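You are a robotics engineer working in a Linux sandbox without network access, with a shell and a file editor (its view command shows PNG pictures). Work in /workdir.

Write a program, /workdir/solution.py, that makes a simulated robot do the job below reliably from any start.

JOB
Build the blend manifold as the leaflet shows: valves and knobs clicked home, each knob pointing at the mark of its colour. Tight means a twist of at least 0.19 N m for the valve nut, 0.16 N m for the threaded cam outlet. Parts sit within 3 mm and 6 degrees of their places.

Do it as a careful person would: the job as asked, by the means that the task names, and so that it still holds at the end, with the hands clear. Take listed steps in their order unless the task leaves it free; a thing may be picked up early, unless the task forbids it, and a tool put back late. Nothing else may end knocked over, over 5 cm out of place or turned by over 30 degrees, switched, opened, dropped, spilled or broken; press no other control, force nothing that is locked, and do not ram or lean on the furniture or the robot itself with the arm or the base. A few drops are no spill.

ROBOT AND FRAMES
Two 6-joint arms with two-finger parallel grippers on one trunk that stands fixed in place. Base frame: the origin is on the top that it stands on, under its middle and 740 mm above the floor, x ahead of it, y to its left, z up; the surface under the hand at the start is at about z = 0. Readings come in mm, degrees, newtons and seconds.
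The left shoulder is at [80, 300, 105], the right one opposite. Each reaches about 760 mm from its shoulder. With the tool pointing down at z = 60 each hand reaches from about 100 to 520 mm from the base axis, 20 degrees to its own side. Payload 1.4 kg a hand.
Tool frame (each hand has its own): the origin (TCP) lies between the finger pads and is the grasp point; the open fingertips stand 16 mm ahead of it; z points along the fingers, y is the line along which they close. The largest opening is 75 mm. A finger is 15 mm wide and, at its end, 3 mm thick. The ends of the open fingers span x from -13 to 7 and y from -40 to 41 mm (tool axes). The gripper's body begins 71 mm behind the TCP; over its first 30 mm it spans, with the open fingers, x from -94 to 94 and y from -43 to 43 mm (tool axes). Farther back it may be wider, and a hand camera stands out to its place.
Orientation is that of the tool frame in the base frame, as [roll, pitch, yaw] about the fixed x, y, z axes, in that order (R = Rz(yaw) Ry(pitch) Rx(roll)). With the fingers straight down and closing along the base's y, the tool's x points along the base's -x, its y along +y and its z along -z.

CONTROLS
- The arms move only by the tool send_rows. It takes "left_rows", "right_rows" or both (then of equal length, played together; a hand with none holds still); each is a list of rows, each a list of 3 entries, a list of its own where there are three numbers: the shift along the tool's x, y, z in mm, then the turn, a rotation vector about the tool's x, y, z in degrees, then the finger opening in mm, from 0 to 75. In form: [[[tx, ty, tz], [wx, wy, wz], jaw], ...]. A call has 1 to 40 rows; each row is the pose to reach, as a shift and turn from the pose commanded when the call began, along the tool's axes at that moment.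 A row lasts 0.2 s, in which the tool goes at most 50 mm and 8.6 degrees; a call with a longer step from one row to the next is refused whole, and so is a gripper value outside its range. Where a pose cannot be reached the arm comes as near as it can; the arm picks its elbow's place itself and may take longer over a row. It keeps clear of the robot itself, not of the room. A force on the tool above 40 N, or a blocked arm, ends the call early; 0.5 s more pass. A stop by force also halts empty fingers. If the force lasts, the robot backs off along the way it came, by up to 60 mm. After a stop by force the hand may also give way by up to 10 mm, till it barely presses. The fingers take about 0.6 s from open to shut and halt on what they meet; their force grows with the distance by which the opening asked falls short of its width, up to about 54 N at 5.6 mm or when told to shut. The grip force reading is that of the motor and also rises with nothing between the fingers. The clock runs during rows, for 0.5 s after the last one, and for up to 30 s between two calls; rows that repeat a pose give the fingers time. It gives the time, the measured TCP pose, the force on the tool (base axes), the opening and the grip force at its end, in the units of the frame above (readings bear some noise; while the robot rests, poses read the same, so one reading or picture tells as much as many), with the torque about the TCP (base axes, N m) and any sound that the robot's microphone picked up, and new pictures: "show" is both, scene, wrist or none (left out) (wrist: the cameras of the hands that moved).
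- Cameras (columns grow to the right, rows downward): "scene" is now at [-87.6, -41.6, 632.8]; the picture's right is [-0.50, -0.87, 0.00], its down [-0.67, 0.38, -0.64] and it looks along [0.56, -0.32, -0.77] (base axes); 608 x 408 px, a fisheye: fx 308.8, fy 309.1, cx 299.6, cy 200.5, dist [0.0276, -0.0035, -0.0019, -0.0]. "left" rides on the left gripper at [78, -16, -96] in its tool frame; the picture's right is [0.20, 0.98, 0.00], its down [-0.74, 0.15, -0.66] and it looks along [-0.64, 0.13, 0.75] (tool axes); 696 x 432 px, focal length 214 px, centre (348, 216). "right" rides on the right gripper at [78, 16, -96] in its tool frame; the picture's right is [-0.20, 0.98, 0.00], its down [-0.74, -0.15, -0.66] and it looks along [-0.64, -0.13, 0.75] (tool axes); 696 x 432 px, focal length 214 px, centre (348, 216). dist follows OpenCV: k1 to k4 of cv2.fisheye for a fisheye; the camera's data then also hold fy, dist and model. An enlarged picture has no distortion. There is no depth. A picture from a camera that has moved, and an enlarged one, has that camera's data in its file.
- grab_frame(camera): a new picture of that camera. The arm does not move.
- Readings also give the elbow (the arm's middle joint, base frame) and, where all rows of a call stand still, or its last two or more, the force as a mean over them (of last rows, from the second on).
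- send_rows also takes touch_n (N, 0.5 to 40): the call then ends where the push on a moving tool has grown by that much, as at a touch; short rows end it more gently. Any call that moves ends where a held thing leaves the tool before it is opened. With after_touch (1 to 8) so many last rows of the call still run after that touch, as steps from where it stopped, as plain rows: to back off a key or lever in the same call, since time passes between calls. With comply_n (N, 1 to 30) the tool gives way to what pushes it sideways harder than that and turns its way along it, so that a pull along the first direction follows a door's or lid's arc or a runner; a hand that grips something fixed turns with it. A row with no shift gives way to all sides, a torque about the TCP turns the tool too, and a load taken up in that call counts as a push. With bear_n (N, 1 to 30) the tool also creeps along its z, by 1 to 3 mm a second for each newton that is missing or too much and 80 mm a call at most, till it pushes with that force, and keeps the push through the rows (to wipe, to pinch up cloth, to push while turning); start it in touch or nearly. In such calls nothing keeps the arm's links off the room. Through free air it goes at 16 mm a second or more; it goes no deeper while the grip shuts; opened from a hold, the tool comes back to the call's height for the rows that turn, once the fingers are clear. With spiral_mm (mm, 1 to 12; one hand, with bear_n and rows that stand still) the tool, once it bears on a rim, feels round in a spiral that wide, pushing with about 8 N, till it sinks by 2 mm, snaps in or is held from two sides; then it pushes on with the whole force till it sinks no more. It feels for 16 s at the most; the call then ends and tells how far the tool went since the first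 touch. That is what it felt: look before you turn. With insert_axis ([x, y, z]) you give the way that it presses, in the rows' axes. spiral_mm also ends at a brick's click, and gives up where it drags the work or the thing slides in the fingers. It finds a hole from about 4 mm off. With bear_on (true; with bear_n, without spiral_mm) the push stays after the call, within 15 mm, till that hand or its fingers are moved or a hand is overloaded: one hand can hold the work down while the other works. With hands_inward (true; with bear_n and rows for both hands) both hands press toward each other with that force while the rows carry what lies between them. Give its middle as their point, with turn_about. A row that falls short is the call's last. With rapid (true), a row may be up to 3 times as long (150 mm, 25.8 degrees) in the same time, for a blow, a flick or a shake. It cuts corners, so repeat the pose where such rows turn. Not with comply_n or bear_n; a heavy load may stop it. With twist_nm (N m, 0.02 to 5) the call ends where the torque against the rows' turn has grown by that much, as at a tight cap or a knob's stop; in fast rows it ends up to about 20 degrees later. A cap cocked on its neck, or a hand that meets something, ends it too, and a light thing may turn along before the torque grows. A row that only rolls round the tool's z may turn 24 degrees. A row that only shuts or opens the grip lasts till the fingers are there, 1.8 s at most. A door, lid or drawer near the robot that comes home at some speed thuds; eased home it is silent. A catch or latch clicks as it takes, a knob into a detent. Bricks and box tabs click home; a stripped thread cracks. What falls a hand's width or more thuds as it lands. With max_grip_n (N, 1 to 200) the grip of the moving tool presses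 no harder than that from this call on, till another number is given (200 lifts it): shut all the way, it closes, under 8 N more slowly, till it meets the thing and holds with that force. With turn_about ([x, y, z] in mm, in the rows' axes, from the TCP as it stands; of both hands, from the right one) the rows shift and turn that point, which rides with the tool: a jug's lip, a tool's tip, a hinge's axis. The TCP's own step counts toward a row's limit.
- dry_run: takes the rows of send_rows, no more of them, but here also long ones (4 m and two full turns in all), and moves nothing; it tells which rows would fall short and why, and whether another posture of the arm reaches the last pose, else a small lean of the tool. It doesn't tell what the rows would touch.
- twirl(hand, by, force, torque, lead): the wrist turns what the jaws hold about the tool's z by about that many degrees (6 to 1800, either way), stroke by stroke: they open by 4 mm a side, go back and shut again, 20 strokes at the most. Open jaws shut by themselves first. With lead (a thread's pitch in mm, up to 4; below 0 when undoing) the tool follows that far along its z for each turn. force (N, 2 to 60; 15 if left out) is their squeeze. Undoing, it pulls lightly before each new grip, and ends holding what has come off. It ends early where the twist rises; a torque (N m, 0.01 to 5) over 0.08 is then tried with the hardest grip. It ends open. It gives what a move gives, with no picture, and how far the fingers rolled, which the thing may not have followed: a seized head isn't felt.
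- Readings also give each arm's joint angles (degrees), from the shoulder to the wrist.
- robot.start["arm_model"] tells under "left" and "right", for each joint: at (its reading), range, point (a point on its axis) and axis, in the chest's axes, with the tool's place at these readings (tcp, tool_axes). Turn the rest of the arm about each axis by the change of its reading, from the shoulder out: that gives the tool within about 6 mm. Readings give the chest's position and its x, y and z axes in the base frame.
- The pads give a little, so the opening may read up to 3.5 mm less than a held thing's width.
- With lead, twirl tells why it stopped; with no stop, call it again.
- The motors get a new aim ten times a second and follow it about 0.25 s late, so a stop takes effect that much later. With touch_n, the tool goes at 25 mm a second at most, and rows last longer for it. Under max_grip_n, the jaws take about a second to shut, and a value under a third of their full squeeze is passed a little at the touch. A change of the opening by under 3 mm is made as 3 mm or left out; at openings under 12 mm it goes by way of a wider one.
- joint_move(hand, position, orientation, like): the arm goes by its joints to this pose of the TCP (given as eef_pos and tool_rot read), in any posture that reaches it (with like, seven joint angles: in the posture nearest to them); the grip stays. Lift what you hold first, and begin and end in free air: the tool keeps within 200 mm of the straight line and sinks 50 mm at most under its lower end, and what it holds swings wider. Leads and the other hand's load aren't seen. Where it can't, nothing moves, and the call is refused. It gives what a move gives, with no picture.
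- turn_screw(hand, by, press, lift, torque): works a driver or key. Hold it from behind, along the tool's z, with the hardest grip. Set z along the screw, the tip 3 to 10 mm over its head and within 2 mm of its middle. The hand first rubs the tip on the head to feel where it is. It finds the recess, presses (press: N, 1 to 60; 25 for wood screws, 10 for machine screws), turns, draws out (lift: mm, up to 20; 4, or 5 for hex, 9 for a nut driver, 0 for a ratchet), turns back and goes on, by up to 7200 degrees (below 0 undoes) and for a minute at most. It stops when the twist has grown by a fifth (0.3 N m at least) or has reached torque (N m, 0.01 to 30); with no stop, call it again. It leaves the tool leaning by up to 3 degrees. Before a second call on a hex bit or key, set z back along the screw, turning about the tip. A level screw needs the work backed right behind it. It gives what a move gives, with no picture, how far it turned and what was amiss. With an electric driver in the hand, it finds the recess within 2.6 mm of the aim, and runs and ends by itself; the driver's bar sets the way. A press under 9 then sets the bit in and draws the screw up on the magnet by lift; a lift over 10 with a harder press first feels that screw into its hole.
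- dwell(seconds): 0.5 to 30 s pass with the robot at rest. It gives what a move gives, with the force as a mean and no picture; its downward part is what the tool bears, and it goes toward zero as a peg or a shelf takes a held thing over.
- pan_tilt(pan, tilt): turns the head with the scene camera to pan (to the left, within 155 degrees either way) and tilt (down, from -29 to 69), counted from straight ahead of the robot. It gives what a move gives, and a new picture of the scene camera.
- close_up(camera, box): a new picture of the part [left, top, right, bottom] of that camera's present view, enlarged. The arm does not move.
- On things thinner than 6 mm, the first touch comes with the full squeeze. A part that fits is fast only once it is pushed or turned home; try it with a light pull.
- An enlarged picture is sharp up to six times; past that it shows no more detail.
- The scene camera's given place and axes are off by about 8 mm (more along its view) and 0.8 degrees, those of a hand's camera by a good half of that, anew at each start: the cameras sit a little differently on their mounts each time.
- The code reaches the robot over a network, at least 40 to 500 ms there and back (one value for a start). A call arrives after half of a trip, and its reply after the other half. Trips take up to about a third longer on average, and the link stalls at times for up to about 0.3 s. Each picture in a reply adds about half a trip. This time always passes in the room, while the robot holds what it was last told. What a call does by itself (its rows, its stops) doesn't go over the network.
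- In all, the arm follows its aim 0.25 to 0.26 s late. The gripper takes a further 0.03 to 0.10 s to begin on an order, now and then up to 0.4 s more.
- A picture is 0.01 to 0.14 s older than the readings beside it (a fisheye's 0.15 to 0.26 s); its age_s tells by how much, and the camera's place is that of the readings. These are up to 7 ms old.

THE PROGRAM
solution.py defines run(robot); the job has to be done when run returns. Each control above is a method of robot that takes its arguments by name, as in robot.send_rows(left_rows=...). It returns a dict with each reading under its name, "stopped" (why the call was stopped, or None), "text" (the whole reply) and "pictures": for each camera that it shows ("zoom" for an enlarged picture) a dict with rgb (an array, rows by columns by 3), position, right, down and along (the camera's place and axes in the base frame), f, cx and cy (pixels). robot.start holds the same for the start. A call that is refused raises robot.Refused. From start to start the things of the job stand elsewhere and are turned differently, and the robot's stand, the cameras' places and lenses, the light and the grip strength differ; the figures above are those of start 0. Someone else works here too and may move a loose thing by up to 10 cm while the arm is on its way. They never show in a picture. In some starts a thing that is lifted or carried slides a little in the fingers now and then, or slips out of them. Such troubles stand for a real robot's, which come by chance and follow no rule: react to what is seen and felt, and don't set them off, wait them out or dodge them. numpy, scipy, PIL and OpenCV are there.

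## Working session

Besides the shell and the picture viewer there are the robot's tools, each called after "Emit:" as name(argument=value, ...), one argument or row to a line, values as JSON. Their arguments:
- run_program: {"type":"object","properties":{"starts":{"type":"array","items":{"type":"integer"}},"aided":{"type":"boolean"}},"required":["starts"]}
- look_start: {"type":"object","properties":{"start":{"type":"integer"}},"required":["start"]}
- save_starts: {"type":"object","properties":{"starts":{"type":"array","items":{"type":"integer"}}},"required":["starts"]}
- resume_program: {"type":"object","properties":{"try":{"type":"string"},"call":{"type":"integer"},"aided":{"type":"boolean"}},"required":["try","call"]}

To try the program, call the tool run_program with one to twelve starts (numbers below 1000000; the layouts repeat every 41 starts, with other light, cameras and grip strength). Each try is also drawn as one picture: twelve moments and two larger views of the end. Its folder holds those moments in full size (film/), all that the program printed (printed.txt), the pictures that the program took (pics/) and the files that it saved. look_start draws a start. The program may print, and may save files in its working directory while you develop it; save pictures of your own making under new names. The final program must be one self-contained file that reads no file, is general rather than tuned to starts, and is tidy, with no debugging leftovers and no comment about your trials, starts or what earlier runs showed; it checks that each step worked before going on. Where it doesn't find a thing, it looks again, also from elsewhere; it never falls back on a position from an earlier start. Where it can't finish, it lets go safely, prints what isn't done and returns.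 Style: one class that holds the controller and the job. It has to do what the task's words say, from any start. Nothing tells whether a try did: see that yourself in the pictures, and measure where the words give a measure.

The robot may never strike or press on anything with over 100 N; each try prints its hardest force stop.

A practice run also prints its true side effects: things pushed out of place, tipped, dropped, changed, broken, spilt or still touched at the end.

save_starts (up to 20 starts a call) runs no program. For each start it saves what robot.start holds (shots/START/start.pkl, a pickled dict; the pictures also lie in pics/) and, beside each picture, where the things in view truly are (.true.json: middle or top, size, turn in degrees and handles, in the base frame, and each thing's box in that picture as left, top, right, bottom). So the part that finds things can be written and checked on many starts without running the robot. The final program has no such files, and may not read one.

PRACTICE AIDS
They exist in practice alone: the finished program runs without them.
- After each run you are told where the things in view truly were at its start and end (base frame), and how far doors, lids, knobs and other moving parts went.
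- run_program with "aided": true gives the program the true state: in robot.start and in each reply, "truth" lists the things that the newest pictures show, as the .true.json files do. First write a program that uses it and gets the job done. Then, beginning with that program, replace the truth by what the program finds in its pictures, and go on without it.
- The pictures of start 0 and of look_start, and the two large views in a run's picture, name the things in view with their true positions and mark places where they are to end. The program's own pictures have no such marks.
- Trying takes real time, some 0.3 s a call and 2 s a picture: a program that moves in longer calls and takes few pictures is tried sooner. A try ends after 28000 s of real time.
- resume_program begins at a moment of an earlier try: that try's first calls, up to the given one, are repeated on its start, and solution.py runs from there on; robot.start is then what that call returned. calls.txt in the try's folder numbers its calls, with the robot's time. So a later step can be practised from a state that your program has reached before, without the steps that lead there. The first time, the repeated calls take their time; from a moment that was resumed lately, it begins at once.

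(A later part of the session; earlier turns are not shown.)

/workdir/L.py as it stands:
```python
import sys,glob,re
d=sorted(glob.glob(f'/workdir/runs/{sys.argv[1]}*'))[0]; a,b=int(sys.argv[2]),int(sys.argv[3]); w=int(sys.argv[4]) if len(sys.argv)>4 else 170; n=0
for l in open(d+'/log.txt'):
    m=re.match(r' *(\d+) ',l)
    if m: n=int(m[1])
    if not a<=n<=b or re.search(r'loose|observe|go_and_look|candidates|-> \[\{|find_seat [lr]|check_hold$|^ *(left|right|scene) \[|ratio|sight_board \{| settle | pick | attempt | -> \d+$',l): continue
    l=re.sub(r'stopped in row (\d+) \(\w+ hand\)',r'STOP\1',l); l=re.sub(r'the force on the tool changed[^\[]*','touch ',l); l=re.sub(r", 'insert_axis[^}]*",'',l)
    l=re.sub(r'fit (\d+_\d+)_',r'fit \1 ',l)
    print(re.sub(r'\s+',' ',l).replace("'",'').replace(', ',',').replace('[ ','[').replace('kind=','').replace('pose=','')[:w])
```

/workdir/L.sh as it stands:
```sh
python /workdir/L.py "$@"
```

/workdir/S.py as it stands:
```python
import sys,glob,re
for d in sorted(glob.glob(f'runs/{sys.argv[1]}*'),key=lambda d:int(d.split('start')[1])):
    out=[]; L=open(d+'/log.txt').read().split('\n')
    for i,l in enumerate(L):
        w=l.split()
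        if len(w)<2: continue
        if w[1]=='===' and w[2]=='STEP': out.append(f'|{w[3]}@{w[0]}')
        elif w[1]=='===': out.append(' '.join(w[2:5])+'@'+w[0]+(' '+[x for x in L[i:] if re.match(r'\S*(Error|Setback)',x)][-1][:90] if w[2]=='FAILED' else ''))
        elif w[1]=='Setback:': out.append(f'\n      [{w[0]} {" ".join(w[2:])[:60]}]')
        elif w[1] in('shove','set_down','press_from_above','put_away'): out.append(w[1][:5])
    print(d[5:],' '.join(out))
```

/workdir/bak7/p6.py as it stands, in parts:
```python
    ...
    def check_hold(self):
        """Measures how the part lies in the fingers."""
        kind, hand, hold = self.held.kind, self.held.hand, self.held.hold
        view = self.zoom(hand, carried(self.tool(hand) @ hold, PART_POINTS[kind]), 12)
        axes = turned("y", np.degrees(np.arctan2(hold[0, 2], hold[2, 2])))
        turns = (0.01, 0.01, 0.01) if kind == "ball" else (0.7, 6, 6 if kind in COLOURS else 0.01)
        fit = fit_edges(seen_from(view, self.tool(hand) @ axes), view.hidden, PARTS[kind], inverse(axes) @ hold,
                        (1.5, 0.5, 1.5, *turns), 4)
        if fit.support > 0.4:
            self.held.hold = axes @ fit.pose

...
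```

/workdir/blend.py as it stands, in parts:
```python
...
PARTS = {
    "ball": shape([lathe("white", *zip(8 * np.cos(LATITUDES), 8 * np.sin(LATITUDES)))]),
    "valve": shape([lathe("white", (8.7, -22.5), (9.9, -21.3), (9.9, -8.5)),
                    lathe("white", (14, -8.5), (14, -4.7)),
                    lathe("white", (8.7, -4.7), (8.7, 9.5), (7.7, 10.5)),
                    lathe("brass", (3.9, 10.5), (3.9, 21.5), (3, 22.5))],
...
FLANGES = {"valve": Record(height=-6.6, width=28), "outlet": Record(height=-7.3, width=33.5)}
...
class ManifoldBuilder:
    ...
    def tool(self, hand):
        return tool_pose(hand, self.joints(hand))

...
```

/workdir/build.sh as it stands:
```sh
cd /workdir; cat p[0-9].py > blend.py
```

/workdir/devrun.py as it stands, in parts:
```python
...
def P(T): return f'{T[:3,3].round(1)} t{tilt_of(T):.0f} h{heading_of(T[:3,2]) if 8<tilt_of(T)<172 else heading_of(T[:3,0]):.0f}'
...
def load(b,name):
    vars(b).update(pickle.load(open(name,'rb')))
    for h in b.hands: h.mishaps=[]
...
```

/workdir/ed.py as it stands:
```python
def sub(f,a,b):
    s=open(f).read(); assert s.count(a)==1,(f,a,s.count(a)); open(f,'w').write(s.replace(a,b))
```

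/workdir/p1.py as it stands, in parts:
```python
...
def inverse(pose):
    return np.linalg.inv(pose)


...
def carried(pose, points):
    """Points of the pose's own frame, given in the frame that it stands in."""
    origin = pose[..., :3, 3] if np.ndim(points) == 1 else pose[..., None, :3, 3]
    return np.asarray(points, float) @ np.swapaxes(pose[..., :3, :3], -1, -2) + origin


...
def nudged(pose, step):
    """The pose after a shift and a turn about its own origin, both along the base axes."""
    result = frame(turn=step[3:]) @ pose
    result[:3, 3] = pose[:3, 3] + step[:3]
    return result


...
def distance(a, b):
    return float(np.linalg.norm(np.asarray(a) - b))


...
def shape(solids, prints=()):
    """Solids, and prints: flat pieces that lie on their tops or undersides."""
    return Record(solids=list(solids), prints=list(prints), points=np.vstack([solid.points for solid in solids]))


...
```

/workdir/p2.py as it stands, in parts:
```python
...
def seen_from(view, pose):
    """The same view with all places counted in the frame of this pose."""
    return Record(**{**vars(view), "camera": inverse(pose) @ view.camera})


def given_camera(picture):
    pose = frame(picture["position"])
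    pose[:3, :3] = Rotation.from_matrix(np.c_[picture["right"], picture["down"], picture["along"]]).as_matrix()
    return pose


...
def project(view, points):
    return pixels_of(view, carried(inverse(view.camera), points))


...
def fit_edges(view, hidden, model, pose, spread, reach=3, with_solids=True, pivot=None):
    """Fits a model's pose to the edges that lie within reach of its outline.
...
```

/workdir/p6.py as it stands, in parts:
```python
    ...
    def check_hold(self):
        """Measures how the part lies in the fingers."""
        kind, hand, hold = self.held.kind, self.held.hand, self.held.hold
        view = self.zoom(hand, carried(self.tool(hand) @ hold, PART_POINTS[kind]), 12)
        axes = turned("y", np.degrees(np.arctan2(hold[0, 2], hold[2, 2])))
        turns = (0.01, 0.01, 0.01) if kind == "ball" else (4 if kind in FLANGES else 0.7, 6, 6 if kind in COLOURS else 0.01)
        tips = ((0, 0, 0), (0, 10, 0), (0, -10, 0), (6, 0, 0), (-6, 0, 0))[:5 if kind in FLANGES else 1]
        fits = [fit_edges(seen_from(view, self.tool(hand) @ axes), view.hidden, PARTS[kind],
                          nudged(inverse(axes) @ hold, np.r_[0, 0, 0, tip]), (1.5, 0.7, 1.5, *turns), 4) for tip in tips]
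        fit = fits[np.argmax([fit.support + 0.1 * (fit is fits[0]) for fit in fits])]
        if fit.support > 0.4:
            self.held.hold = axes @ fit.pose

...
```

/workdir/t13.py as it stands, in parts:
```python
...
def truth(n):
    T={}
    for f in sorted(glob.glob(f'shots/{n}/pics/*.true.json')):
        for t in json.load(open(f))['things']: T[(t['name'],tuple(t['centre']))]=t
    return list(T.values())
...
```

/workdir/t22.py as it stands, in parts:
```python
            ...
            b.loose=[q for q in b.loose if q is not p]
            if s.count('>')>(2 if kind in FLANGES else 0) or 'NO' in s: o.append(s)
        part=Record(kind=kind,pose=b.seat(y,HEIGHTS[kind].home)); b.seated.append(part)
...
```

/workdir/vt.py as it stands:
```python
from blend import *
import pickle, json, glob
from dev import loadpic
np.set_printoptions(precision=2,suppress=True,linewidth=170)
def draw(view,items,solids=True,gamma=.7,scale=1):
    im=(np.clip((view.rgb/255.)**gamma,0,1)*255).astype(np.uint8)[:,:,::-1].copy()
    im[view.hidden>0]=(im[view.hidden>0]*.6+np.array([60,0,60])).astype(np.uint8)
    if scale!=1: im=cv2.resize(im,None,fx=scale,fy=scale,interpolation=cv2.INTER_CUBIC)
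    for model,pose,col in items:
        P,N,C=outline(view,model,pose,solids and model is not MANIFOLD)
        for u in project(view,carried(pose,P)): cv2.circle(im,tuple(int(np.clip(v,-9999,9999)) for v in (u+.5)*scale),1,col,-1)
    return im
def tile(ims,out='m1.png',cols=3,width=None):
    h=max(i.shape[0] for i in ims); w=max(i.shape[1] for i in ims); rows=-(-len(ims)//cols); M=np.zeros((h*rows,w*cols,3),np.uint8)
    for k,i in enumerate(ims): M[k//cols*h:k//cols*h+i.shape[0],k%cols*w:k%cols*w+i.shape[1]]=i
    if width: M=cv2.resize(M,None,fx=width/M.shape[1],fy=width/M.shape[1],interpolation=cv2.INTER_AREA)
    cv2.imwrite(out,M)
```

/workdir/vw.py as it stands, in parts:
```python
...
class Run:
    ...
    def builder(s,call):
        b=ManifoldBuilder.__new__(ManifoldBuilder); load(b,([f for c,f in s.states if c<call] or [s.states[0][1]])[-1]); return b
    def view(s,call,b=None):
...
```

View /workdir/m1.png

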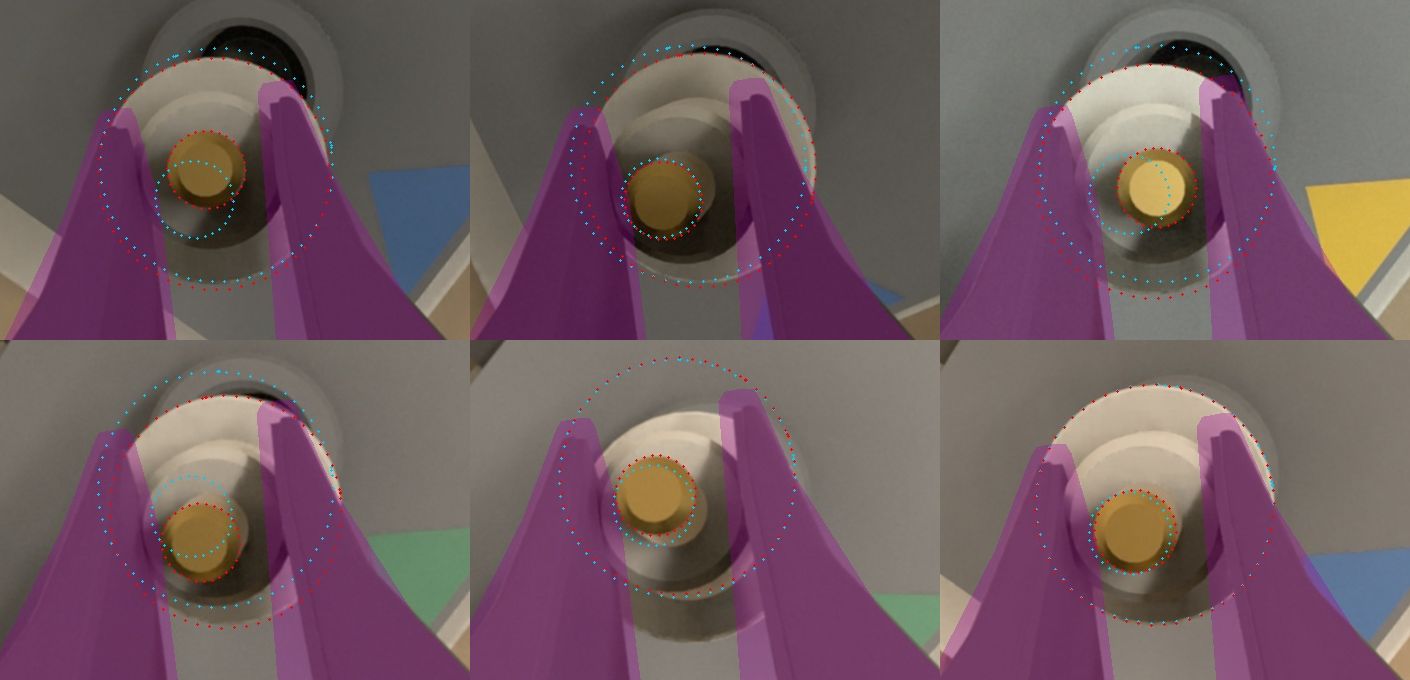

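```bash
cd /workdir && python - <<'E'
from ed import sub
sub('p6.py','''        tips = ((0, 0, 0), (0, 10, 0), (0, -10, 0), (6, 0, 0), (-6, 0, 0))[:5 if kind in FLANGES else 1]
        fits = [fit_edges(seen_from(view, self.tool(hand) @ axes), view.hidden, PARTS[kind],
                          nudged(inverse(axes) @ hold, np.r_[0, 0, 0, tip]), (1.5, 0.7, 1.5, *turns), 4) for tip in tips]
        fit = fits[np.argmax([fit.support + 0.1 * (fit is fits[0]) for fit in fits])]
''','''        fit = fit_edges(seen_from(view, self.tool(hand) @ axes), view.hidden, PARTS[kind], inverse(axes) @ hold,
                        (1.5, 0.7, 1.5, *turns), 4)
''')
sub('p6.py','(4 if kind in FLANGES else 0.7, 6,','(4 if kind == "valve" else 0.7, 6,')
sub('t22.py',"if s.count('>')>(2 if kind in FLANGES else 0) or 'NO' in s","if kind=='valve' or s.count('>')>(2 if kind in FLANGES else 0) or 'NO' in s")
E
sh build.sh; (python t22.py $(seq 0 14) > a.txt 2>&1 &) ; timeout 560 python t22.py $(seq 15 29) > b.txt 2>&1; sleep 10; cat a.txt b.txt
```

```text
0 11s val90:L-60(11)>72>L-20 val90:R-50(11)>72>R-20 val90:L90(9)>72>R-20
1 9s val90:L80(9)>72>R-20 val90:L100(9)>72>R-20 val110:R80(11)>72>R-20
2 10s val90:L70(9)>72>R-20 val90:L80(9)>72>R-20 val71:R-20(10)
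3 11s val90:L100(10)>72>R-20 val90:L110(10)>72>R-20 val90:R-60(16)>72>R-20
4 9s bal0:NONE[374. -72.] val90:L80(8)>72>R-20 val90:L100(9)>72>R-20 val110:L110(12)>72>R-20
5 12s val110:L100(9)>72>R-20 val90:L100(9)>72>R-20 val110:L-98(13)>72>R-20 blu0:R-30(13)>0>R20
6 10s val90:L60(10)>72>R-20 val110:L90(9)>72>R-20 val110:R80(11)>72>R-20 blu0:R10(9)>0>R20
7 13s val110:R110(13)>72>L-20 val90:L-60(9)>72>R-20 val90:L70(12)>72>R-20 gre0:R-10(11)>0>R10
8 8s val110:L90(9)>72>R-20 val72:R-20(4) val110:L110(13)>72>R-20
9 12s val90:L80(9)>72>R-20 val0:L-0(6)>0>R10 val90:L60(14)>72>R-20 gre0:R10(9)>0>R10
10 10s val90:L80(9)>72>R-20 val90:L80(9)>72>R-20 val110:L-60(14)>72>R-20 gre0:R-10(14)>0>R10
11 11s val90:L-60(9)>72>R-20 val110:L110(11)>72>R-20 val110:L-60(14)>72>R-20 yel0:R10(9)>0>R10
12 11s bal0:NONE[ 380. -119.] val90:L80(10)>72>R-20 val90:L-60(10)>72>R-20 val90:L90(11)>72>R-20
13 9s bal0:NONE[ 399. -164.] val90:L80(8)>72>R-20 val110:R90(12)>72>R-20 val90:L-40(9)>0>R-10
14 10s val110:L90(9)>72>R-20 val110:L90(9)>72>R-20 val110:L110(11)>72>R-20
15 13s val90:L80(8)>72>R-20 val110:L100(9)>72>R-20 val110:R-98(16)>72>R-20 yel0:NONE[ 613. -216.] gre0:NONE[ 690. -294.]
16 12s bal0:L-0(7)>0>R-0 val90:L80(8)>72>R-20 val0:R-20(3) val67:L70(8)>72>R-20 yel0:R10(9)>0>R10 gre0:NONE[ 349. -373.]
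17 11s val90:L-60(9)>72>R-20 val110:R100(14)>72>R-20 val90:L110(13)>72>R-20 gre0:R-10(9)>0>R10
18 8s val72:L40(8)>0>L20 val90:L-40(12)>0>L20 val110:NONE[382. -59.]
19 11s val90:L80(9)>72>L-20 val90:L90(9)>72>L-20 val110:L110(18)>72>R-20 blu0:R-0(9)>0>R20
20 10s val90:L-60(10)>72>R-20 val110:L80(11)>72>R-20 val110:L110(18)>72>R-20 nut0:NONE[ 384. -138.]
21 10s val90:L80(9)>72>R-20 val90:L80(8)>72>R-20 val90:L-40(10)>0>R-10
22 11s val90:L90(9)>72>R-20 val110:L110(12)>72>R-20 val111:R110(19)>72>L-40>0>R-10
23 11s val110:L90(9)>72>R-20 val110:R110(14)>72>R-20 val90:R100(15)>72>R-20
24 12s val90:L80(9)>72>R-20 val90:L80(10)>72>R-20 val110:L-60(15)>72>R-20 blu0:NONE[ 719. -342.] gre0:R40(16)>0>R20
25 11s val90:L100(10)>72>R-20 val110:L110(11)>72>R-20 val110:R100(17)>72>R-20 blu0:R10(9)>0>R10
26 10s val90:L90(9)>72>R-20 val110:R100(12)>72>R-20 val90:L100(9)>72>R-20
27 14s val90:L80(9)>72>R-20 val90:L80(8)>72>R-20 val110:L110(11)>72>R-20 blu0:R20(10)>0>R10 yel0:R10(9)>0>R10
28 9s val90:L80(9)>72>R-20 val0:R20(2) val90:L100(10)>72>R-20
29 10s val90:L90(9)>72>R-20 val110:L-60(17)>72>L-20 val110:R-98(13)>72>R-20
```

```bash
cd /workdir && cp stub_job.txt solution.py
```

```text
(no output)
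```

Emit:
run_program(
  starts=[6,10,12,13,14,16,17,18,19,20,21,22],
)

```text
start 6: the program ran to its end; ended at 1811 s after 875 calls; force stops 0; side effects: none; picture: runs/043_start6/film.png
truly, at the start (base frame, mm): check ball middle [378.0, 56.0, 17.0], turned 45.0 degrees; check ball middle [439.0, -160.0, 8.0], turned 148.0 degrees; metering valve middle [384.0, 196.0, 12.0], turned 88.0 degrees; valve nut middle [248.0, -293.0, 9.0], turned -3.0 degrees; blue knob middle [334.0, -682.0, 10.0], turned 46.0 degrees; metering valve middle [225.0, 40.0, 14.0], turned 69.0 degrees; valve nut middle [344.0, -542.0, 9.0], turned 76.0 degrees; yellow knob middle [231.0, -363.0, 10.0], turned -118.0 degrees; metering valve middle [277.0, -81.0, 12.0], turned 128.0 degrees; valve nut middle [471.0, -330.0, 9.0], turned 52.0 degrees; green knob middle [407.0, -477.0, 10.0], turned -105.0 degrees; threaded cam outlet middle [478.0, -252.0, 14.0], turned -80.0 degrees; manifold parts board middle [348.0, 63.0, 9.0], turned -104.0 degrees; leaflet middle [638.0, -143.0, 133.0], turned -91.0 degrees
truly, at the end (base frame, mm): metering valve middle [350.0, -292.0, 70.0], turned -111.0 degrees; valve nut middle [350.0, -292.0, 60.0], turned 109.0 degrees; blue knob middle [345.0, -142.0, 90.0], turned -90.0 degrees; metering valve middle [350.0, -142.0, 70.0], turned 89.0 degrees; valve nut middle [350.0, -142.0, 60.0], turned -147.0 degrees; yellow knob middle [345.0, -217.0, 90.0], turned -90.0 degrees; metering valve middle [350.0, -217.0, 70.0], turned 79.0 degrees; valve nut middle [350.0, -217.0, 60.0], turned 150.0 degrees; green knob middle [345.0, -292.0, 90.0], turned -90.0 degrees; threaded cam outlet middle [350.0, -365.0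, 59.0], turned 137.0 degrees

start 10: the program ran to its end; ended at 1601 s after 833 calls; force stops 0; side effects: none; picture: runs/043_start10/film.png
truly, at the start (base frame, mm): metering valve middle [331.0, 309.0, 14.0], turned -23.0 degrees; valve nut middle [154.0, -176.0, 9.0], turned -149.0 degrees; blue knob middle [401.0, -490.0, 10.0], turned 112.0 degrees; metering valve middle [371.0, 220.0, 14.0], turned -58.0 degrees; yellow knob middle [189.0, -274.0, 10.0], turned -124.0 degrees; metering valve middle [472.0, 165.0, 12.0], turned 138.0 degrees; valve nut middle [174.0, -513.0, 9.0], turned -72.0 degrees; green knob middle [380.0, -401.0, 10.0], turned -83.0 degrees; threaded cam outlet middle [378.0, -37.0, 14.0], turned 32.0 degrees; leaflet middle [579.0, -185.0, 133.0], turned -80.0 degrees; manifold parts board middle [230.0, 169.0, 9.0], turned -63.0 degrees
truly, at the end (base frame, mm): metering valve middle [300.0, 8.0, 70.0], turned 154.0 degrees; valve nut middle [300.0, -142.0, 60.0], turned 53.0 degrees; blue knob middle [296.0, 8.0, 90.0], turned -89.0 degrees; valve nut middle [300.0, -67.0, 60.0], turned -26.0 degrees; yellow knob middle [295.0, -67.0, 90.0], turned -90.0 degrees; metering valve middle [300.0, -142.0, 70.0], turned 162.0 degrees; valve nut middle [300.0, 8.0, 60.0], turned 86.0 degrees; green knob middle [295.0, -142.0, 90.0], turned -90.0 degrees; threaded cam outlet middle [378.0, -37.0, 14.0], turned 32.0 degrees; leaflet middle [579.0, -185.0, 133.0], turned -80.0 degrees; manifold parts board middle [230.0, 169.0, 9.0], turned -63.0 degrees

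start 12: the program ran to its end; ended at 1672 s after 851 calls; force stops 0; side effects: none; picture: runs/043_start12/film.png
truly, at the start (base frame, mm): check ball middle [430.0, 1.0, 8.0], turned -120.0 degrees; check ball middle [380.0, -119.0, 8.0], turned 144.0 degrees; metering valve middle [211.0, 176.0, 14.0], turned -41.0 degrees; valve nut middle [195.0, -310.0, 9.0], turned -162.0 degrees; blue knob middle [283.0, -689.0, 10.0], turned 81.0 degrees; metering valve middle [398.0, 151.0, 14.0], turned -172.0 degrees; valve nut middle [122.0, -598.0, 9.0], turned -70.0 degrees; yellow knob middle [285.0, -482.0, 10.0], turned 136.0 degrees; metering valve middle [180.0, 53.0, 23.0], turned -32.0 degrees; valve nut middle [201.0, -668.0, 9.0], turned 28.0 degrees; green knob middle [306.0, -567.0, 10.0], turned -9.0 degrees; threaded cam outlet middle [426.0, -295.0, 14.0], turned -59.0 degrees; leaflet middle [592.0, -182.0, 133.0], turned -91.0 degrees; manifold parts board middle [210.0, 82.0, 9.0], turned -78.0 degrees
truly, at the end (base frame, mm): metering valve middle [300.0, -242.0, 70.0], turned 156.0 degrees; valve nut middle [300.0, -242.0, 60.0], turned -174.0 degrees; blue knob middle [295.0, -92.0, 90.0], turned -90.0 degrees; valve nut middle [300.0, -167.0, 60.0], turned 133.0 degrees; yellow knob middle [295.0, -167.0, 90.0], turned -90.0 degrees; metering valve middle [300.0, -167.0, 70.0], turned -170.0 degrees; valve nut middle [300.0, -92.0, 60.0], turned -127.0 degrees; green knob middle [295.0, -242.0, 90.0], turned -90.0 degrees; threaded cam outlet middle [300.0, -315.0, 59.0], turned 139.0 degrees

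start 13: the program ran to its end; ended at 1767 s after 829 calls; force stops 0; side effects: none; picture: runs/043_start13/film.png
truly, at the start (base frame, mm): check ball middle [486.0, 54.0, 8.0], turned 14.0 degrees; check ball middle [399.0, -164.0, 8.0], turned 59.0 degrees; metering valve middle [320.0, 235.0, 14.0], turned 118.0 degrees; valve nut middle [453.0, -534.0, 9.0], turned -154.0 degrees; blue knob middle [184.0, -593.0, 10.0], turned -56.0 degrees; metering valve middle [401.0, 146.0, 14.0], turned -126.0 degrees; valve nut middle [207.0, -294.0, 9.0], turned 67.0 degrees; metering valve middle [240.0, -4.0, 12.0], turned 126.0 degrees; valve nut middle [412.0, -428.0, 9.0], turned 125.0 degrees; green knob middle [356.0, -569.0, 10.0], turned 96.0 degrees; threaded cam outlet middle [201.0, -110.0, 14.0], turned -118.0 degrees; leaflet middle [595.0, -189.0, 133.0], turned -86.0 degrees; manifold parts board middle [149.0, 62.0, 9.0], turned -121.0 degrees
truly, at the end (base frame, mm): metering valve middle [300.0, -167.0, 70.0], turned 170.0 degrees; valve nut middle [300.0, -167.0, 60.0], turned -54.0 degrees; blue knob middle [295.0, -92.0, 90.0], turned -90.0 degrees; metering valve middle [300.0, -92.0, 70.0], turned 114.0 degrees; valve nut middle [300.0, -242.0, 60.0], turned -136.0 degrees; yellow knob middle [295.0, -167.0, 90.0], turned -90.0 degrees; metering valve middle [300.0, -242.0, 70.0], turned -111.0 degrees; valve nut middle [300.0, -92.0, 60.0], turned -80.0 degrees; green knob middle [295.0, -242.0, 90.0], turned -90.0 degrees; threaded cam outlet middle [300.0, -315.0, 59.0], turned 136.0 degrees

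start 14: the program ran to its end; ended at 2176 s after 1087 calls; force stops 0; side effects: none; picture: runs/043_start14/film.png
truly, at the start (base frame, mm): check ball middle [452.0, -99.0, 8.0], turned -172.0 degrees; check ball middle [336.0, 217.0, 8.0], turned 74.0 degrees; check ball middle [424.0, -57.0, 8.0], turned -62.0 degrees; metering valve middle [234.0, 250.0, 12.0], turned -81.0 degrees; valve nut middle [170.0, -241.0, 9.0], turned -150.0 degrees; blue knob middle [428.0, -567.0, 10.0], turned -42.0 degrees; metering valve middle [364.0, 149.0, 11.0], turned 88.0 degrees; valve nut middle [251.0, -468.0, 9.0], turned 17.0 degrees; yellow knob middle [411.0, -332.0, 10.0], turned -112.0 degrees; metering valve middle [450.0, 83.0, 12.0], turned -94.0 degrees; valve nut middle [212.0, -364.0, 9.0], turned 56.0 degrees; green knob middle [410.0, -464.0, 10.0], turned -37.0 degrees; threaded cam outlet middle [373.0, -56.0, 14.0], turned -4.0 degrees; leaflet middle [607.0, -278.0, 133.0], turned -92.0 degrees; manifold parts board middle [238.0, 86.0, 9.0], turned -93.0 degrees
truly, at the end (base frame, mm):

start 16: the program ran to its end; ended at 1991 s after 947 calls; force stops 0; side effects: none; picture: runs/043_start16/film.png
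truly, at the start (base frame, mm): check ball middle [381.0, 48.0, 8.0], turned 178.0 degrees; check ball middle [515.0, 152.0, 8.0], turned -38.0 degrees; check ball middle [406.0, 241.0, 8.0], turned 35.0 degrees; metering valve middle [235.0, 165.0, 14.0], turned -9.0 degrees; valve nut middle [236.0, -123.0, 9.0], turned -51.0 degrees; blue knob middle [182.0, -460.0, 10.0], turned -159.0 degrees; metering valve middle [371.0, 133.0, 32.0], turned 102.0 degrees; valve nut middle [428.0, -498.0, 9.0], turned 38.0 degrees; yellow knob middle [449.0, -354.0, 10.0], turned 79.0 degrees; metering valve middle [329.0, 43.0, 18.0], turned -94.0 degrees; valve nut middle [256.0, -371.0, 9.0], turned -92.0 degrees; green knob middle [349.0, -373.0, 10.0], turned 91.0 degrees; threaded cam outlet middle [491.0, 74.0, 14.0], turned 69.0 degrees; leaflet middle [606.0, -238.0, 133.0], turned -87.0 degrees; manifold parts board middle [343.0, 128.0, 9.0], turned -78.0 degrees
truly, at the end (base frame, mm): metering valve middle [350.0, -192.0, 70.0], turned 143.0 degrees; valve nut middle [350.0, -192.0, 60.0], turned 41.0 degrees; blue knob middle [345.0, -42.0, 90.0], turned -90.0 degrees; metering valve middle [350.0, -42.0, 70.0], turned 146.0 degrees; valve nut middle [350.0, -117.0, 60.0], turned 180.0 degrees; yellow knob middle [345.0, -117.0, 90.0], turned -90.0 degrees; metering valve middle [350.0, -117.0, 70.0], turned 112.0 degrees; valve nut middle [350.0, -42.0, 60.0], turned 64.0 degrees; green knob middle [346.0, -192.0, 90.0], turned -90.0 degrees; threaded cam outlet middle [350.0, -265.0, 59.0], turned 152.0 degrees

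start 17: the program ran to its end; ended at 1603 s after 841 calls; force stops 0; side effects: none; picture: runs/043_start17/film.png
truly, at the start (base frame, mm): check ball middle [458.0, 128.0, 8.0], turned 78.0 degrees; check ball middle [513.0, -99.0, 8.0], turned -88.0 degrees; metering valve middle [523.0, 62.0, 14.0], turned 140.0 degrees; valve nut middle [359.0, -589.0, 9.0], turned 80.0 degrees; blue knob middle [346.0, -656.0, 10.0], turned -69.0 degrees; metering valve middle [514.0, 3.0, 14.0], turned -17.0 degrees; valve nut middle [504.0, -328.0, 9.0], turned 123.0 degrees; yellow knob middle [428.0, -494.0, 10.0], turned -152.0 degrees; metering valve middle [496.0, -159.0, 12.0], turned -65.0 degrees; valve nut middle [107.0, -424.0, 9.0], turned -37.0 degrees; green knob middle [528.0, -510.0, 10.0], turned 4.0 degrees; threaded cam outlet middle [547.0, 137.0, 14.0], turned -20.0 degrees; leaflet middle [666.0, -209.0, 133.0], turned -90.0 degrees; manifold parts board middle [234.0, 55.0, 9.0], turned -112.0 degrees
truly, at the end (base frame, mm): metering valve middle [350.0, -217.0, 70.0], turned -111.0 degrees; valve nut middle [350.0, -142.0, 60.0], turned -123.0 degrees; blue knob middle [345.0, -142.0, 90.0], turned -90.0 degrees; metering valve middle [350.0, -292.0, 70.0], turned -91.0 degrees; valve nut middle [350.0, -217.0, 60.0], turned -161.0 degrees; yellow knob middle [345.0, -217.0, 90.0], turned -90.0 degrees; metering valve middle [350.0, -142.0, 70.0], turned 129.0 degrees; valve nut middle [350.0, -292.0, 60.0], turned -47.0 degrees; green knob middle [345.0, -292.0, 90.0], turned -90.0 degrees; threaded cam outlet middle [350.0, -365.0, 59.0], turned 138.0 degrees

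start 18: the program ran to its end; ended at 1693 s after 768 calls; force stops 0; side effects: none; picture: runs/043_start18/film.png
truly, at the start (base frame, mm): check ball middle [468.0, -79.0, 8.0], turned 142.0 degrees; metering valve middle [281.0, 159.0, 16.0], turned 40.0 degrees; valve nut middle [237.0, -548.0, 9.0], turned 137.0 degrees; blue knob middle [290.0, -630.0, 10.0], turned 127.0 degrees; metering valve middle [426.0, 77.0, 14.0], turned 129.0 degrees; valve nut middle [409.0, -233.0, 9.0], turned -123.0 degrees; yellow knob middle [323.0, -487.0, 10.0], turned 138.0 degrees; metering valve middle [382.0, -59.0, 12.0], turned -72.0 degrees; valve nut middle [439.0, -358.0, 9.0], turned 28.0 degrees; green knob middle [387.0, -462.0, 10.0], turned 177.0 degrees; threaded cam outlet middle [434.0, 164.0, 14.0], turned -57.0 degrees; leaflet middle [596.0, -161.0, 133.0], turned -91.0 degrees; manifold parts board middle [232.0, 119.0, 9.0], turned -61.0 degrees
truly, at the end (base frame, mm): metering valve middle [300.0, -167.0, 70.0], turned 160.0 degrees; valve nut middle [300.0, -242.0, 60.0], turned -139.0 degrees; blue knob middle [295.0, -92.0, 90.0], turned -90.0 degrees; metering valve middle [300.0, -92.0, 70.0], turned 75.0 degrees; valve nut middle [300.0, -92.0, 60.0], turned -129.0 degrees; yellow knob middle [295.0, -167.0, 90.0], turned -90.0 degrees; metering valve middle [300.0, -242.0, 70.0], turned 156.0 degrees; valve nut middle [300.0, -167.0, 60.0], turned 173.0 degrees; green knob middle [295.0, -242.0, 90.0], turned -90.0 degrees; threaded cam outlet middle [300.0, -315.0, 59.0], turned 155.0 degrees

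start 19: the program ran to its end; ended at 1138 s after 479 calls; force stops 0; side effects: none; picture: runs/043_start19/film.png
truly, at the start (base frame, mm): check ball middle [465.0, 67.0, 8.0], turned -104.0 degrees; check ball middle [199.0, 307.0, 8.0], turned 113.0 degrees; metering valve middle [371.0, 315.0, 14.0], turned -19.0 degrees; valve nut middle [441.0, -138.0, 9.0], turned -163.0 degrees; blue knob middle [294.0, -380.0, 10.0], turned 49.0 degrees; metering valve middle [447.0, 194.0, 14.0], turned -77.0 degrees; valve nut middle [404.0, -241.0, 9.0], turned 77.0 degrees; yellow knob middle [231.0, -314.0, 10.0], turned -89.0 degrees; metering valve middle [368.0, 120.0, 12.0], turned -123.0 degrees; valve nut middle [152.0, -480.0, 9.0], turned -169.0 degrees; green knob middle [438.0, -337.0, 10.0], turned 38.0 degrees; threaded cam outlet middle [434.0, 125.0, 14.0], turned -149.0 degrees; manifold parts board middle [280.0, 195.0, 9.0], turned -90.0 degrees; leaflet middle [604.0, -83.0, 133.0], turned -92.0 degrees
truly, at the end (base frame, mm): check ball middle [296.0, 67.0, 18.0], turned -40.0 degrees; metering valve middle [371.0, 315.0, 14.0], turned -19.0 degrees; valve nut middle [441.0, -138.0, 9.0], turned -163.0 degrees; blue knob middle [294.0, -380.0, 10.0], turned 49.0 degrees; metering valve middle [447.0, 194.0, 14.0], turned -77.0 degrees; valve nut middle [404.0, -241.0, 9.0], turned 77.0 degrees; yellow knob middle [231.0, -314.0, 10.0], turned -89.0 degrees; metering valve middle [368.0, 120.0, 12.0], turned -123.0 degrees; valve nut middle [152.0, -480.0, 9.0], turned -169.0 degrees; green knob middle [438.0, -337.0, 10.0], turned 38.0 degrees; threaded cam outlet middle [434.0, 125.0, 14.0], turned -149.0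 degrees; manifold parts board middle [280.0, 195.0, 9.0], turned -90.0 degrees; leaflet middle [604.0, -83.0, 133.0], turned -92.0 degrees

start 20: the program ran to its end; ended at 1561 s after 861 calls; force stops 0; side effects: none; picture: runs/043_start20/film.png
truly, at the start (base frame, mm): check ball middle [254.0, 164.0, 8.0], turned -82.0 degrees; check ball middle [442.0, 141.0, 8.0], turned 75.0 degrees; metering valve middle [355.0, 237.0, 14.0], turned 172.0 degrees; valve nut middle [384.0, -138.0, 9.0], turned -163.0 degrees; blue knob middle [134.0, -591.0, 10.0], turned -114.0 degrees; metering valve middle [400.0, 161.0, 12.0], turned 107.0 degrees; valve nut middle [28.0, -483.0, 9.0], turned -141.0 degrees; yellow knob middle [399.0, -397.0, 10.0], turned -147.0 degrees; metering valve middle [459.0, 28.0, 12.0], turned -15.0 degrees; valve nut middle [267.0, -432.0, 9.0], turned -119.0 degrees; green knob middle [288.0, -518.0, 10.0], turned 114.0 degrees; threaded cam outlet middle [116.0, 167.0, 14.0], turned 33.0 degrees; leaflet middle [583.0, -244.0, 133.0], turned -97.0 degrees; manifold parts board middle [312.0, 89.0, 9.0], turned -75.0 degrees
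truly, at the end (base frame, mm): metering valve middle [300.0, -242.0, 70.0], turned 134.0 degrees; valve nut middle [300.0, -167.0, 60.0], turned -173.0 degrees; blue knob middle [296.0, -92.0, 90.0], turned -90.0 degrees; metering valve middle [300.0, -92.0, 70.0], turned 4.0 degrees; valve nut middle [300.0, -242.0, 60.0], turned 47.0 degrees; yellow knob middle [296.0, -167.0, 90.0], turned -91.0 degrees; metering valve middle [300.0, -167.0, 70.0], turned -146.0 degrees; valve nut middle [300.0, -92.0, 60.0], turned 86.0 degrees; green knob middle [295.0, -242.0, 90.0], turned -90.0 degrees; threaded cam outlet middle [300.0, -315.0, 59.0], turned 137.0 degrees

start 21: the program ran to its end; ended at 1817 s after 916 calls; force stops 0; side effects: none; picture: runs/043_start21/film.png
truly, at the start (base frame, mm): check ball middle [260.0, 118.0, 8.0], turned 118.0 degrees; check ball middle [460.0, -68.0, 8.0], turned -167.0 degrees; check ball middle [519.0, 153.0, 8.0], turned 170.0 degrees; metering valve middle [230.0, 209.0, 14.0], turned -55.0 degrees; valve nut middle [489.0, -211.0, 9.0], turned -119.0 degrees; blue knob middle [188.0, -550.0, 10.0], turned 145.0 degrees; metering valve middle [216.0, 150.0, 14.0], turned -19.0 degrees; valve nut middle [353.0, -532.0, 9.0], turned 9.0 degrees; yellow knob middle [412.0, -363.0, 10.0], turned -151.0 degrees; metering valve middle [195.0, 41.0, 14.0], turned 162.0 degrees; valve nut middle [182.0, -156.0, 9.0], turned -49.0 degrees; green knob middle [294.0, -430.0, 10.0], turned -135.0 degrees; threaded cam outlet middle [465.0, 37.0, 14.0], turned 67.0 degrees; manifold parts board middle [330.0, 145.0, 9.0], turned -90.0 degrees; leaflet middle [641.0, -159.0, 133.0], turned -92.0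 degrees
truly, at the end (base frame, mm): metering valve middle [350.0, -192.0, 70.0], turned -92.0 degrees; valve nut middle [350.0, -117.0, 60.0], turned -25.0 degrees; blue knob middle [346.0, -42.0, 90.0], turned -91.0 degrees; metering valve middle [350.0, -42.0, 70.0], turned 133.0 degrees; valve nut middle [350.0, -42.0, 60.0], turned 150.0 degrees; yellow knob middle [345.0, -117.0, 90.0], turned -90.0 degrees; metering valve middle [350.0, -117.0, 70.0], turned -41.0 degrees; valve nut middle [350.0, -192.0, 60.0], turned -1.0 degrees; green knob middle [345.0, -192.0, 90.0], turned -90.0 degrees; threaded cam outlet middle [350.0, -265.0, 59.0], turned 150.0 degrees

start 22: the program ran to its end; ended at 1887 s after 886 calls; force stops 0; side effects: none; picture: runs/043_start22/film.png
truly, at the start (base frame, mm): check ball middle [362.0, -30.0, 8.0], turned -114.0 degrees; check ball middle [379.0, -145.0, 8.0], turned 21.0 degrees; metering valve middle [97.0, 8.0, 21.0], turned 124.0 degrees; valve nut middle [230.0, -649.0, 9.0], turned -159.0 degrees; blue knob middle [132.0, -661.0, 10.0], turned 75.0 degrees; metering valve middle [395.0, 28.0, 14.0], turned 39.0 degrees; valve nut middle [483.0, -621.0, 9.0], turned -156.0 degrees; yellow knob middle [264.0, -522.0, 10.0], turned -25.0 degrees; metering valve middle [200.0, -98.0, 20.0], turned -135.0 degrees; valve nut middle [407.0, -471.0, 9.0], turned 163.0 degrees; green knob middle [25.0, -441.0, 10.0], turned 82.0 degrees; threaded cam outlet middle [551.0, -38.0, 14.0], turned 165.0 degrees; leaflet middle [598.0, -309.0, 133.0], turned -91.0 degrees; manifold parts board middle [167.0, -34.0, 9.0], turned -57.0 degrees
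truly, at the end (base frame, mm): metering valve middle [300.0, -342.0, 70.0], turned -165.0 degrees; valve nut middle [300.0, -192.0, 60.0], turned 15.0 degrees; blue knob middle [295.0, -192.0, 90.0], turned -90.0 degrees; metering valve middle [300.0, -192.0, 70.0], turned 170.0 degrees; valve nut middle [300.0, -342.0, 60.0], turned -59.0 degrees; yellow knob middle [296.0, -267.0, 90.0], turned -90.0 degrees; metering valve middle [300.0, -267.0, 70.0], turned -174.0 degrees; valve nut middle [300.0, -267.0, 60.0], turned -71.0 degrees; green knob middle [295.0, -342.0, 90.0], turned -90.0 degrees; threaded cam outlet middle [300.0, -415.0, 59.0], turned 128.0 degrees
```

```bash
cd /workdir && python S.py 043 | cut -c1-200
```

```text
043_start6 |0@93 |1@118 |2@143 |3@167 set_d |4@220 set_d |5@266 set_d set_d |6@348 |7@443 |8@534 |9@628 set_d |10@675 |11@701 |12@726 set_d DONE real 2038@873
043_start10 |0@92 |1@120 |2@146 |3@176 set_d |4@224 set_d |5@281 set_d |6@367 |7@462 |8@563 |9@655 |10@690 |11@720 |12@752 shove 
      [773 there is no way to take the outlet to its seat.] shove 
      [798 there is no way to take the outlet to its seat.] shove 
      [806 there is no way to take the outlet to its seat.] shove 
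      [831 there is no way to take the outlet to its seat.] FAILED Traceback (most@833 blend.Setback: a step has failed again and again
043_start12 |0@93 |1@116 |2@139 |3@161 set_d |4@211 set_d 
      [242 the valve is no longer where it was.] set_d |5@308 set_d |6@373 |7@468 |8@560 |9@652 |10@681 |11@709 |12@736 set_d DONE real 1900@849
043_start13 |0@94 |1@120 |2@144 |3@170 set_d set_d |4@236 set_d |5@302 set_d |6@352 |7@474 |8@566 |9@658 |10@683 |11@707 |12@733 DONE real 2138@827
043_start14 |0@94 |1@117 |2@147 |3@171 set_d |4@225 set_d |5@275 set_d 
      [315 the valve slipped in the fingers.] set_d |6@384 
      [389 the nut is no longer where it was.] |7@511 |8@633 |9@726 |10@753 |11@780 |12@811 set_d 
      [839 the outlet slipped in the fingers.] 
      [974 no outlet is to be seen.] 
      [1037 the fingers did not shut on the outlet.] 
      [1085 the fingers did not shut on the outlet.] FAILED Traceback (most@1087 blend.Setback: a step has failed again and again
043_start16 |0@92 |1@118 |2@145 |3@188 |4@217 
      [222 the valve is no longer where it was.] set_d 
      [272 there is no clear way.] set_d |5@329 set_d |6@375 |7@467 |8@599 |9@694 |10@720 |11@748 set_d |12@793 set_d DONE real 2209@945
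043_start17 |0@92 |1@124 |2@145 |3@169 set_d |4@220 set_d |5@272 set_d |6@337 |7@440 |8@560 |9@654 |10@685 |11@711 |12@743 DONE real 1967@839
043_start18 |0@94 |1@117 |2@139 |3@161 set_d |4@208 |5@239 set_d |6@285 |7@381 
      [386 the nut is no longer where it was.] |8@497 |9@589 |10@616 |11@640 |12@669 DONE real 2046@766
043_start19 |0@91 |1@113 |2@139 
      [220 no ball is to be seen.] 
      [305 no ball is to be seen.] 
      [392 no ball is to be seen.] 
      [477 no ball is to be seen.] FAILED Traceback (most@479 blend.Setback: a step has failed again and again
043_start20 |0@95 |1@117 |2@139 |3@164 set_d |4@211 set_d set_d |5@289 set_d |6@340 |7@437 |8@531 |9@681 |10@708 |11@735 |12@764 DONE real 1786@859
043_start21 |0@93 |1@115 |2@145 |3@176 set_d 
      [202 the valve is no longer where it was.] set_d 
      [237 the valve slipped in the fingers.] set_d |4@300 
      [303 there is no clear way.] set_d |5@381 |6@418 |7@517 |8@610 |9@704 |10@731 |11@759 |12@788 set_d DONE real 2064@914
043_start22 |0@92 |1@115 |2@138 |3@163 set_d |4@222 set_d 
      [254 the valve is no longer where it was.] |5@304 set_d |6@355 |7@454 |8@549 |9@642 |10@673 |11@703 |12@767 set_d DONE real 2151@884
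```

```bash
cd /workdir && sh L.sh 043_start19 88 140 150 | grep -v "sight_anchor\|fit 00[89]" | cut -c1-150 | grep -v " \. " | head -50; grep loose runs/043_start19/log.txt | sed -n '7p;8p;9p' | cut -c1-400; python - <<'E'
import cv2
im=cv2.imread('/workdir/runs/043_start19/film.png'); print(im.shape)
E
ls runs/043_start19/film
```

```text
 91 find_leaflet {} 
 91 beside_manifold {} 
 91 -> <(608,608)> 
 91 === STEP 0 (ball,112.5) t 175.2 real 186 
 91 bring ball 112.50 None 
 91 plan {ball [205. 311. 7.9] t0 h0} 112.50 
 91 -> {hand=left hold=[0. 0. 13.] t180 h0 stage=None cost=1.04} 
 91 inspect {ball [205. 311. 7.9] t0 h0} left 
 95 -> {ball [204.1 306.9 8.3] t0 h0} 
 95 plan {ball [204.1 306.9 8.3] t0 h0} 112.50 
 95 -> {hand=left hold=[0. 0. 11.] t180 h0 stage=None cost=0.99} 
 102 fit 0102_44 ball check_hold s0.50 n 9 [0.9 0.1 -9.9] t0 h-180 d [0.9 0.1 0.7] [-0. 0. 0.] 
 102 insert 112.50 
 103 lower_onto_seat 112.50 1.80 
 104 fit 0104_45 ball check_hold s0.83 n 15 [1.1 0.2 -10.2] t0 h180 d [0.2 0.1 -0.3] [-0. -0. -0.] 
 105 fit 0105_46 man find_seat s0.84 n 167 [308.3 -103.9 -0.9] t0 h1 d [-0.5 -0.7 -0.9] [0.2 0.3 0. ] 
 108 -> True 
 108 let_go left 34.00 
 110 examine ball 112.50 
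 112 fit 0112_47 man find_seat s0.91 n 168 [308.5 -103.9 -0.3] t0 h0 d [-0.3 -0.7 -0.3] [0.1 0.4 -0.1] 
 113 -> {ball [307.7 9.3 34. ] t0 h-179} 
 113 === STEP 1 (ball,37.5) t 216.8 real 225 
 113 bring ball 37.50 None 
 113 plan {ball [472.9 72.9 7.9] t0 h0} 37.50 
 113 -> {hand=left hold=[0. 0. 13.] t180 h0 stage=None cost=1.30} 
 113 inspect {ball [472.9 72.9 7.9] t0 h0} left 
 116 fit 0116_48 ball match_part s1.00 n 39 [472.7 70.2 7.3] t0 h2 d [0.3 0.1 -0.7] [-0. -0. 2.1] 
 116 -> {ball [472.7 70.2 7.3] t0 h0} 
 116 plan {ball [472.7 70.2 7.3] t0 h0} 37.50 
 116 -> {hand=left hold=[0. 0. 13.] t180 h0 stage=None cost=1.30} 
 124 fit 0124_50 ball check_hold s0.11 n 2 [-0.3 0.2 -13. ] t0 h180 d [-0.3 0.2 -0. ] [0. -0. -0.] 
 124 insert 37.50 
 125 lower_onto_seat 37.50 1.80 
 126 fit 0126_51 ball check_hold s0.95 n 18 [-0.2 -0. -13.6] t0 h-180 d [-0.2 -0. -0.6] [0. 0. 0.] 
 127 fit 0127_52 man find_seat s0.82 n 211 [308. -103.6 -0.6] t0 h0 d [-0.8 -0.5 -0.6] [0.1 0.3 -0.1] 
 134 -> True 
 134 let_go left 34.00 
 136 examine ball 37.50 
 138 fit 0138_53 man find_seat s0.94 n 282 [307.9 -104. -0.9] t0 h0 d [-0.9 -0.8 -0.9] [0.1 0.5 -0.2] 
 139 -> {ball [308.4 -65.7 34. ] t0 h-179} 
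 139 === STEP 2 (ball,-37.5) t 258.9 real 265 
 139 bring ball -37.50 None 
  91       loose valve[377 125 11] valve[455 200 14] valve[377 320 14] ball[473 73  8] ball[205 311  8] outlet[443 130 14] nut[ 161 -487  10] yellow[ 244 -319  9] nut[ 415 -243  10] nut[ 450 -139  10] blue[ 303 -380  10] green[ 447 -335  10]
  94           loose valve[377 125 11] valve[455 200 14] ball[473 73  8] outlet[443 130 14] nut[ 161 -487  10] yellow[ 244 -319  9] nut[ 415 -243  10] nut[ 450 -139  10] blue[ 303 -380  10] green[ 447 -335  10] valve[376 315 14] ball[204 306  7]
 115           loose nut[ 161 -487  10] yellow[ 244 -319  9] nut[ 415 -243  10] nut[ 450 -139  10] blue[ 303 -380  10] green[ 447 -335  10] valve[454 197 14] valve[376 122 11] valve[376 318 14] ball[472 70  7] outlet[442 128 14]
(1000, 1280, 3)
00_0s.png
01_98s.png
02_169s.png
03_286s.png
04_480s.png
05_524s.png
06_729s.png
07_741s.png
08_872s.png
09_959s.png
10_966s.png
11_1138s.png
```

```bash
cd /workdir && cat show.py v1.py | head -40; python - <<'E'
from t13 import truth
for t in truth(19):
    if 'ball' in t['name'] or 'board' in t['name']: print(t['name'],t['centre'])
E
```

```text
import sys,glob,cv2
from vt import tile
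d=sorted(glob.glob(f'runs/{sys.argv[1]}*'))[0]; cols=int(sys.argv[2]); F=[]
for p in sys.argv[3:]: F+=sorted(glob.glob(f'{d}/fits/{p}*'),key=lambda f:[int(x) for x in f.split('/')[-1].split('_')[:2]]) or sorted(glob.glob(f'{d}/pics/{p}*.png'))
print([f.split('/')[-1] for f in F])
tile([(lambda i:cv2.resize(i,(int(i.shape[1]*432/i.shape[0]),432)))(cv2.imread(f)) for f in F],cols=cols,width=min(2000,cols*600))
from vw import *
r=Run(sys.argv[1]) if (sys:=__import__('sys')) else 0; ims=[]
for c in map(int,sys.argv[3:]):
    b,h,v=r.view(c); im=(np.clip((v.rgb/255.)**.7,0,1)*255).astype(np.uint8)[:,:,::-1].copy(); hid=b.clutter(v); im[hid]=(im[hid]*.7+np.array([50,0,50])).astype(np.uint8)
    ims.append(cv2.resize(im,(696,432))); m=v.maps[sys.argv[2]]; ims.append(cv2.resize(np.dstack([np.uint8(m.clip(0,1)*255)]*3),(696,432)))
cv2.imwrite('m1.png',np.vstack([np.hstack(ims[i:i+2]) for i in range(0,len(ims),2)]))
check ball [465.0, 67.0, 8.0]
check ball [199.0, 307.0, 8.0]
manifold parts board [280.0, 195.0, 9.0]
```

```bash
cd /workdir && python - <<'E'
from vw import *
r=Run('043_start19'); b=r.builder(139); print(P(b.manifold), carried(inverse(b.manifold),np.array([296+8,67+3,18.])))
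ball=np.array([304,70,18.]); ims=[]
for c in sorted(r.pics):
    if 40<c<221:
        f=r.pics[c]; pic=json.load(open(f[:-3]+'json')); cam=given_camera(pic); u=project(Record(camera=cam,f=pic['f'],middle=np.array([pic['cx'],pic['cy']])),ball); im=cv2.imread(f)
        d=distance(cam[:3,3],ball)
        if 20<u[0]<im.shape[1]-20 and 20<u[1]<im.shape[0]-20 and pic['f']/d>0.7:
            s=pic['f']/d; h=int(60*s); crop=cv2.getRectSubPix(im,(2*h,2*h),tuple(map(float,u))); crop=cv2.resize(crop,(230,230)); cv2.putText(crop,str(c),(3,15),0,.5,(0,255,255),1); ims.append(crop)
ims=ims[:18]; ims+=[ims[0]*0]*(-len(ims)%6); cv2.imwrite('m1.png',np.vstack([np.hstack(ims[i:i+6]) for i in range(0,len(ims),6)]))
E
```

```text
[ 308.8 -103.2    0. ] t0 h1 [ -3.2 173.2  18. ]
```

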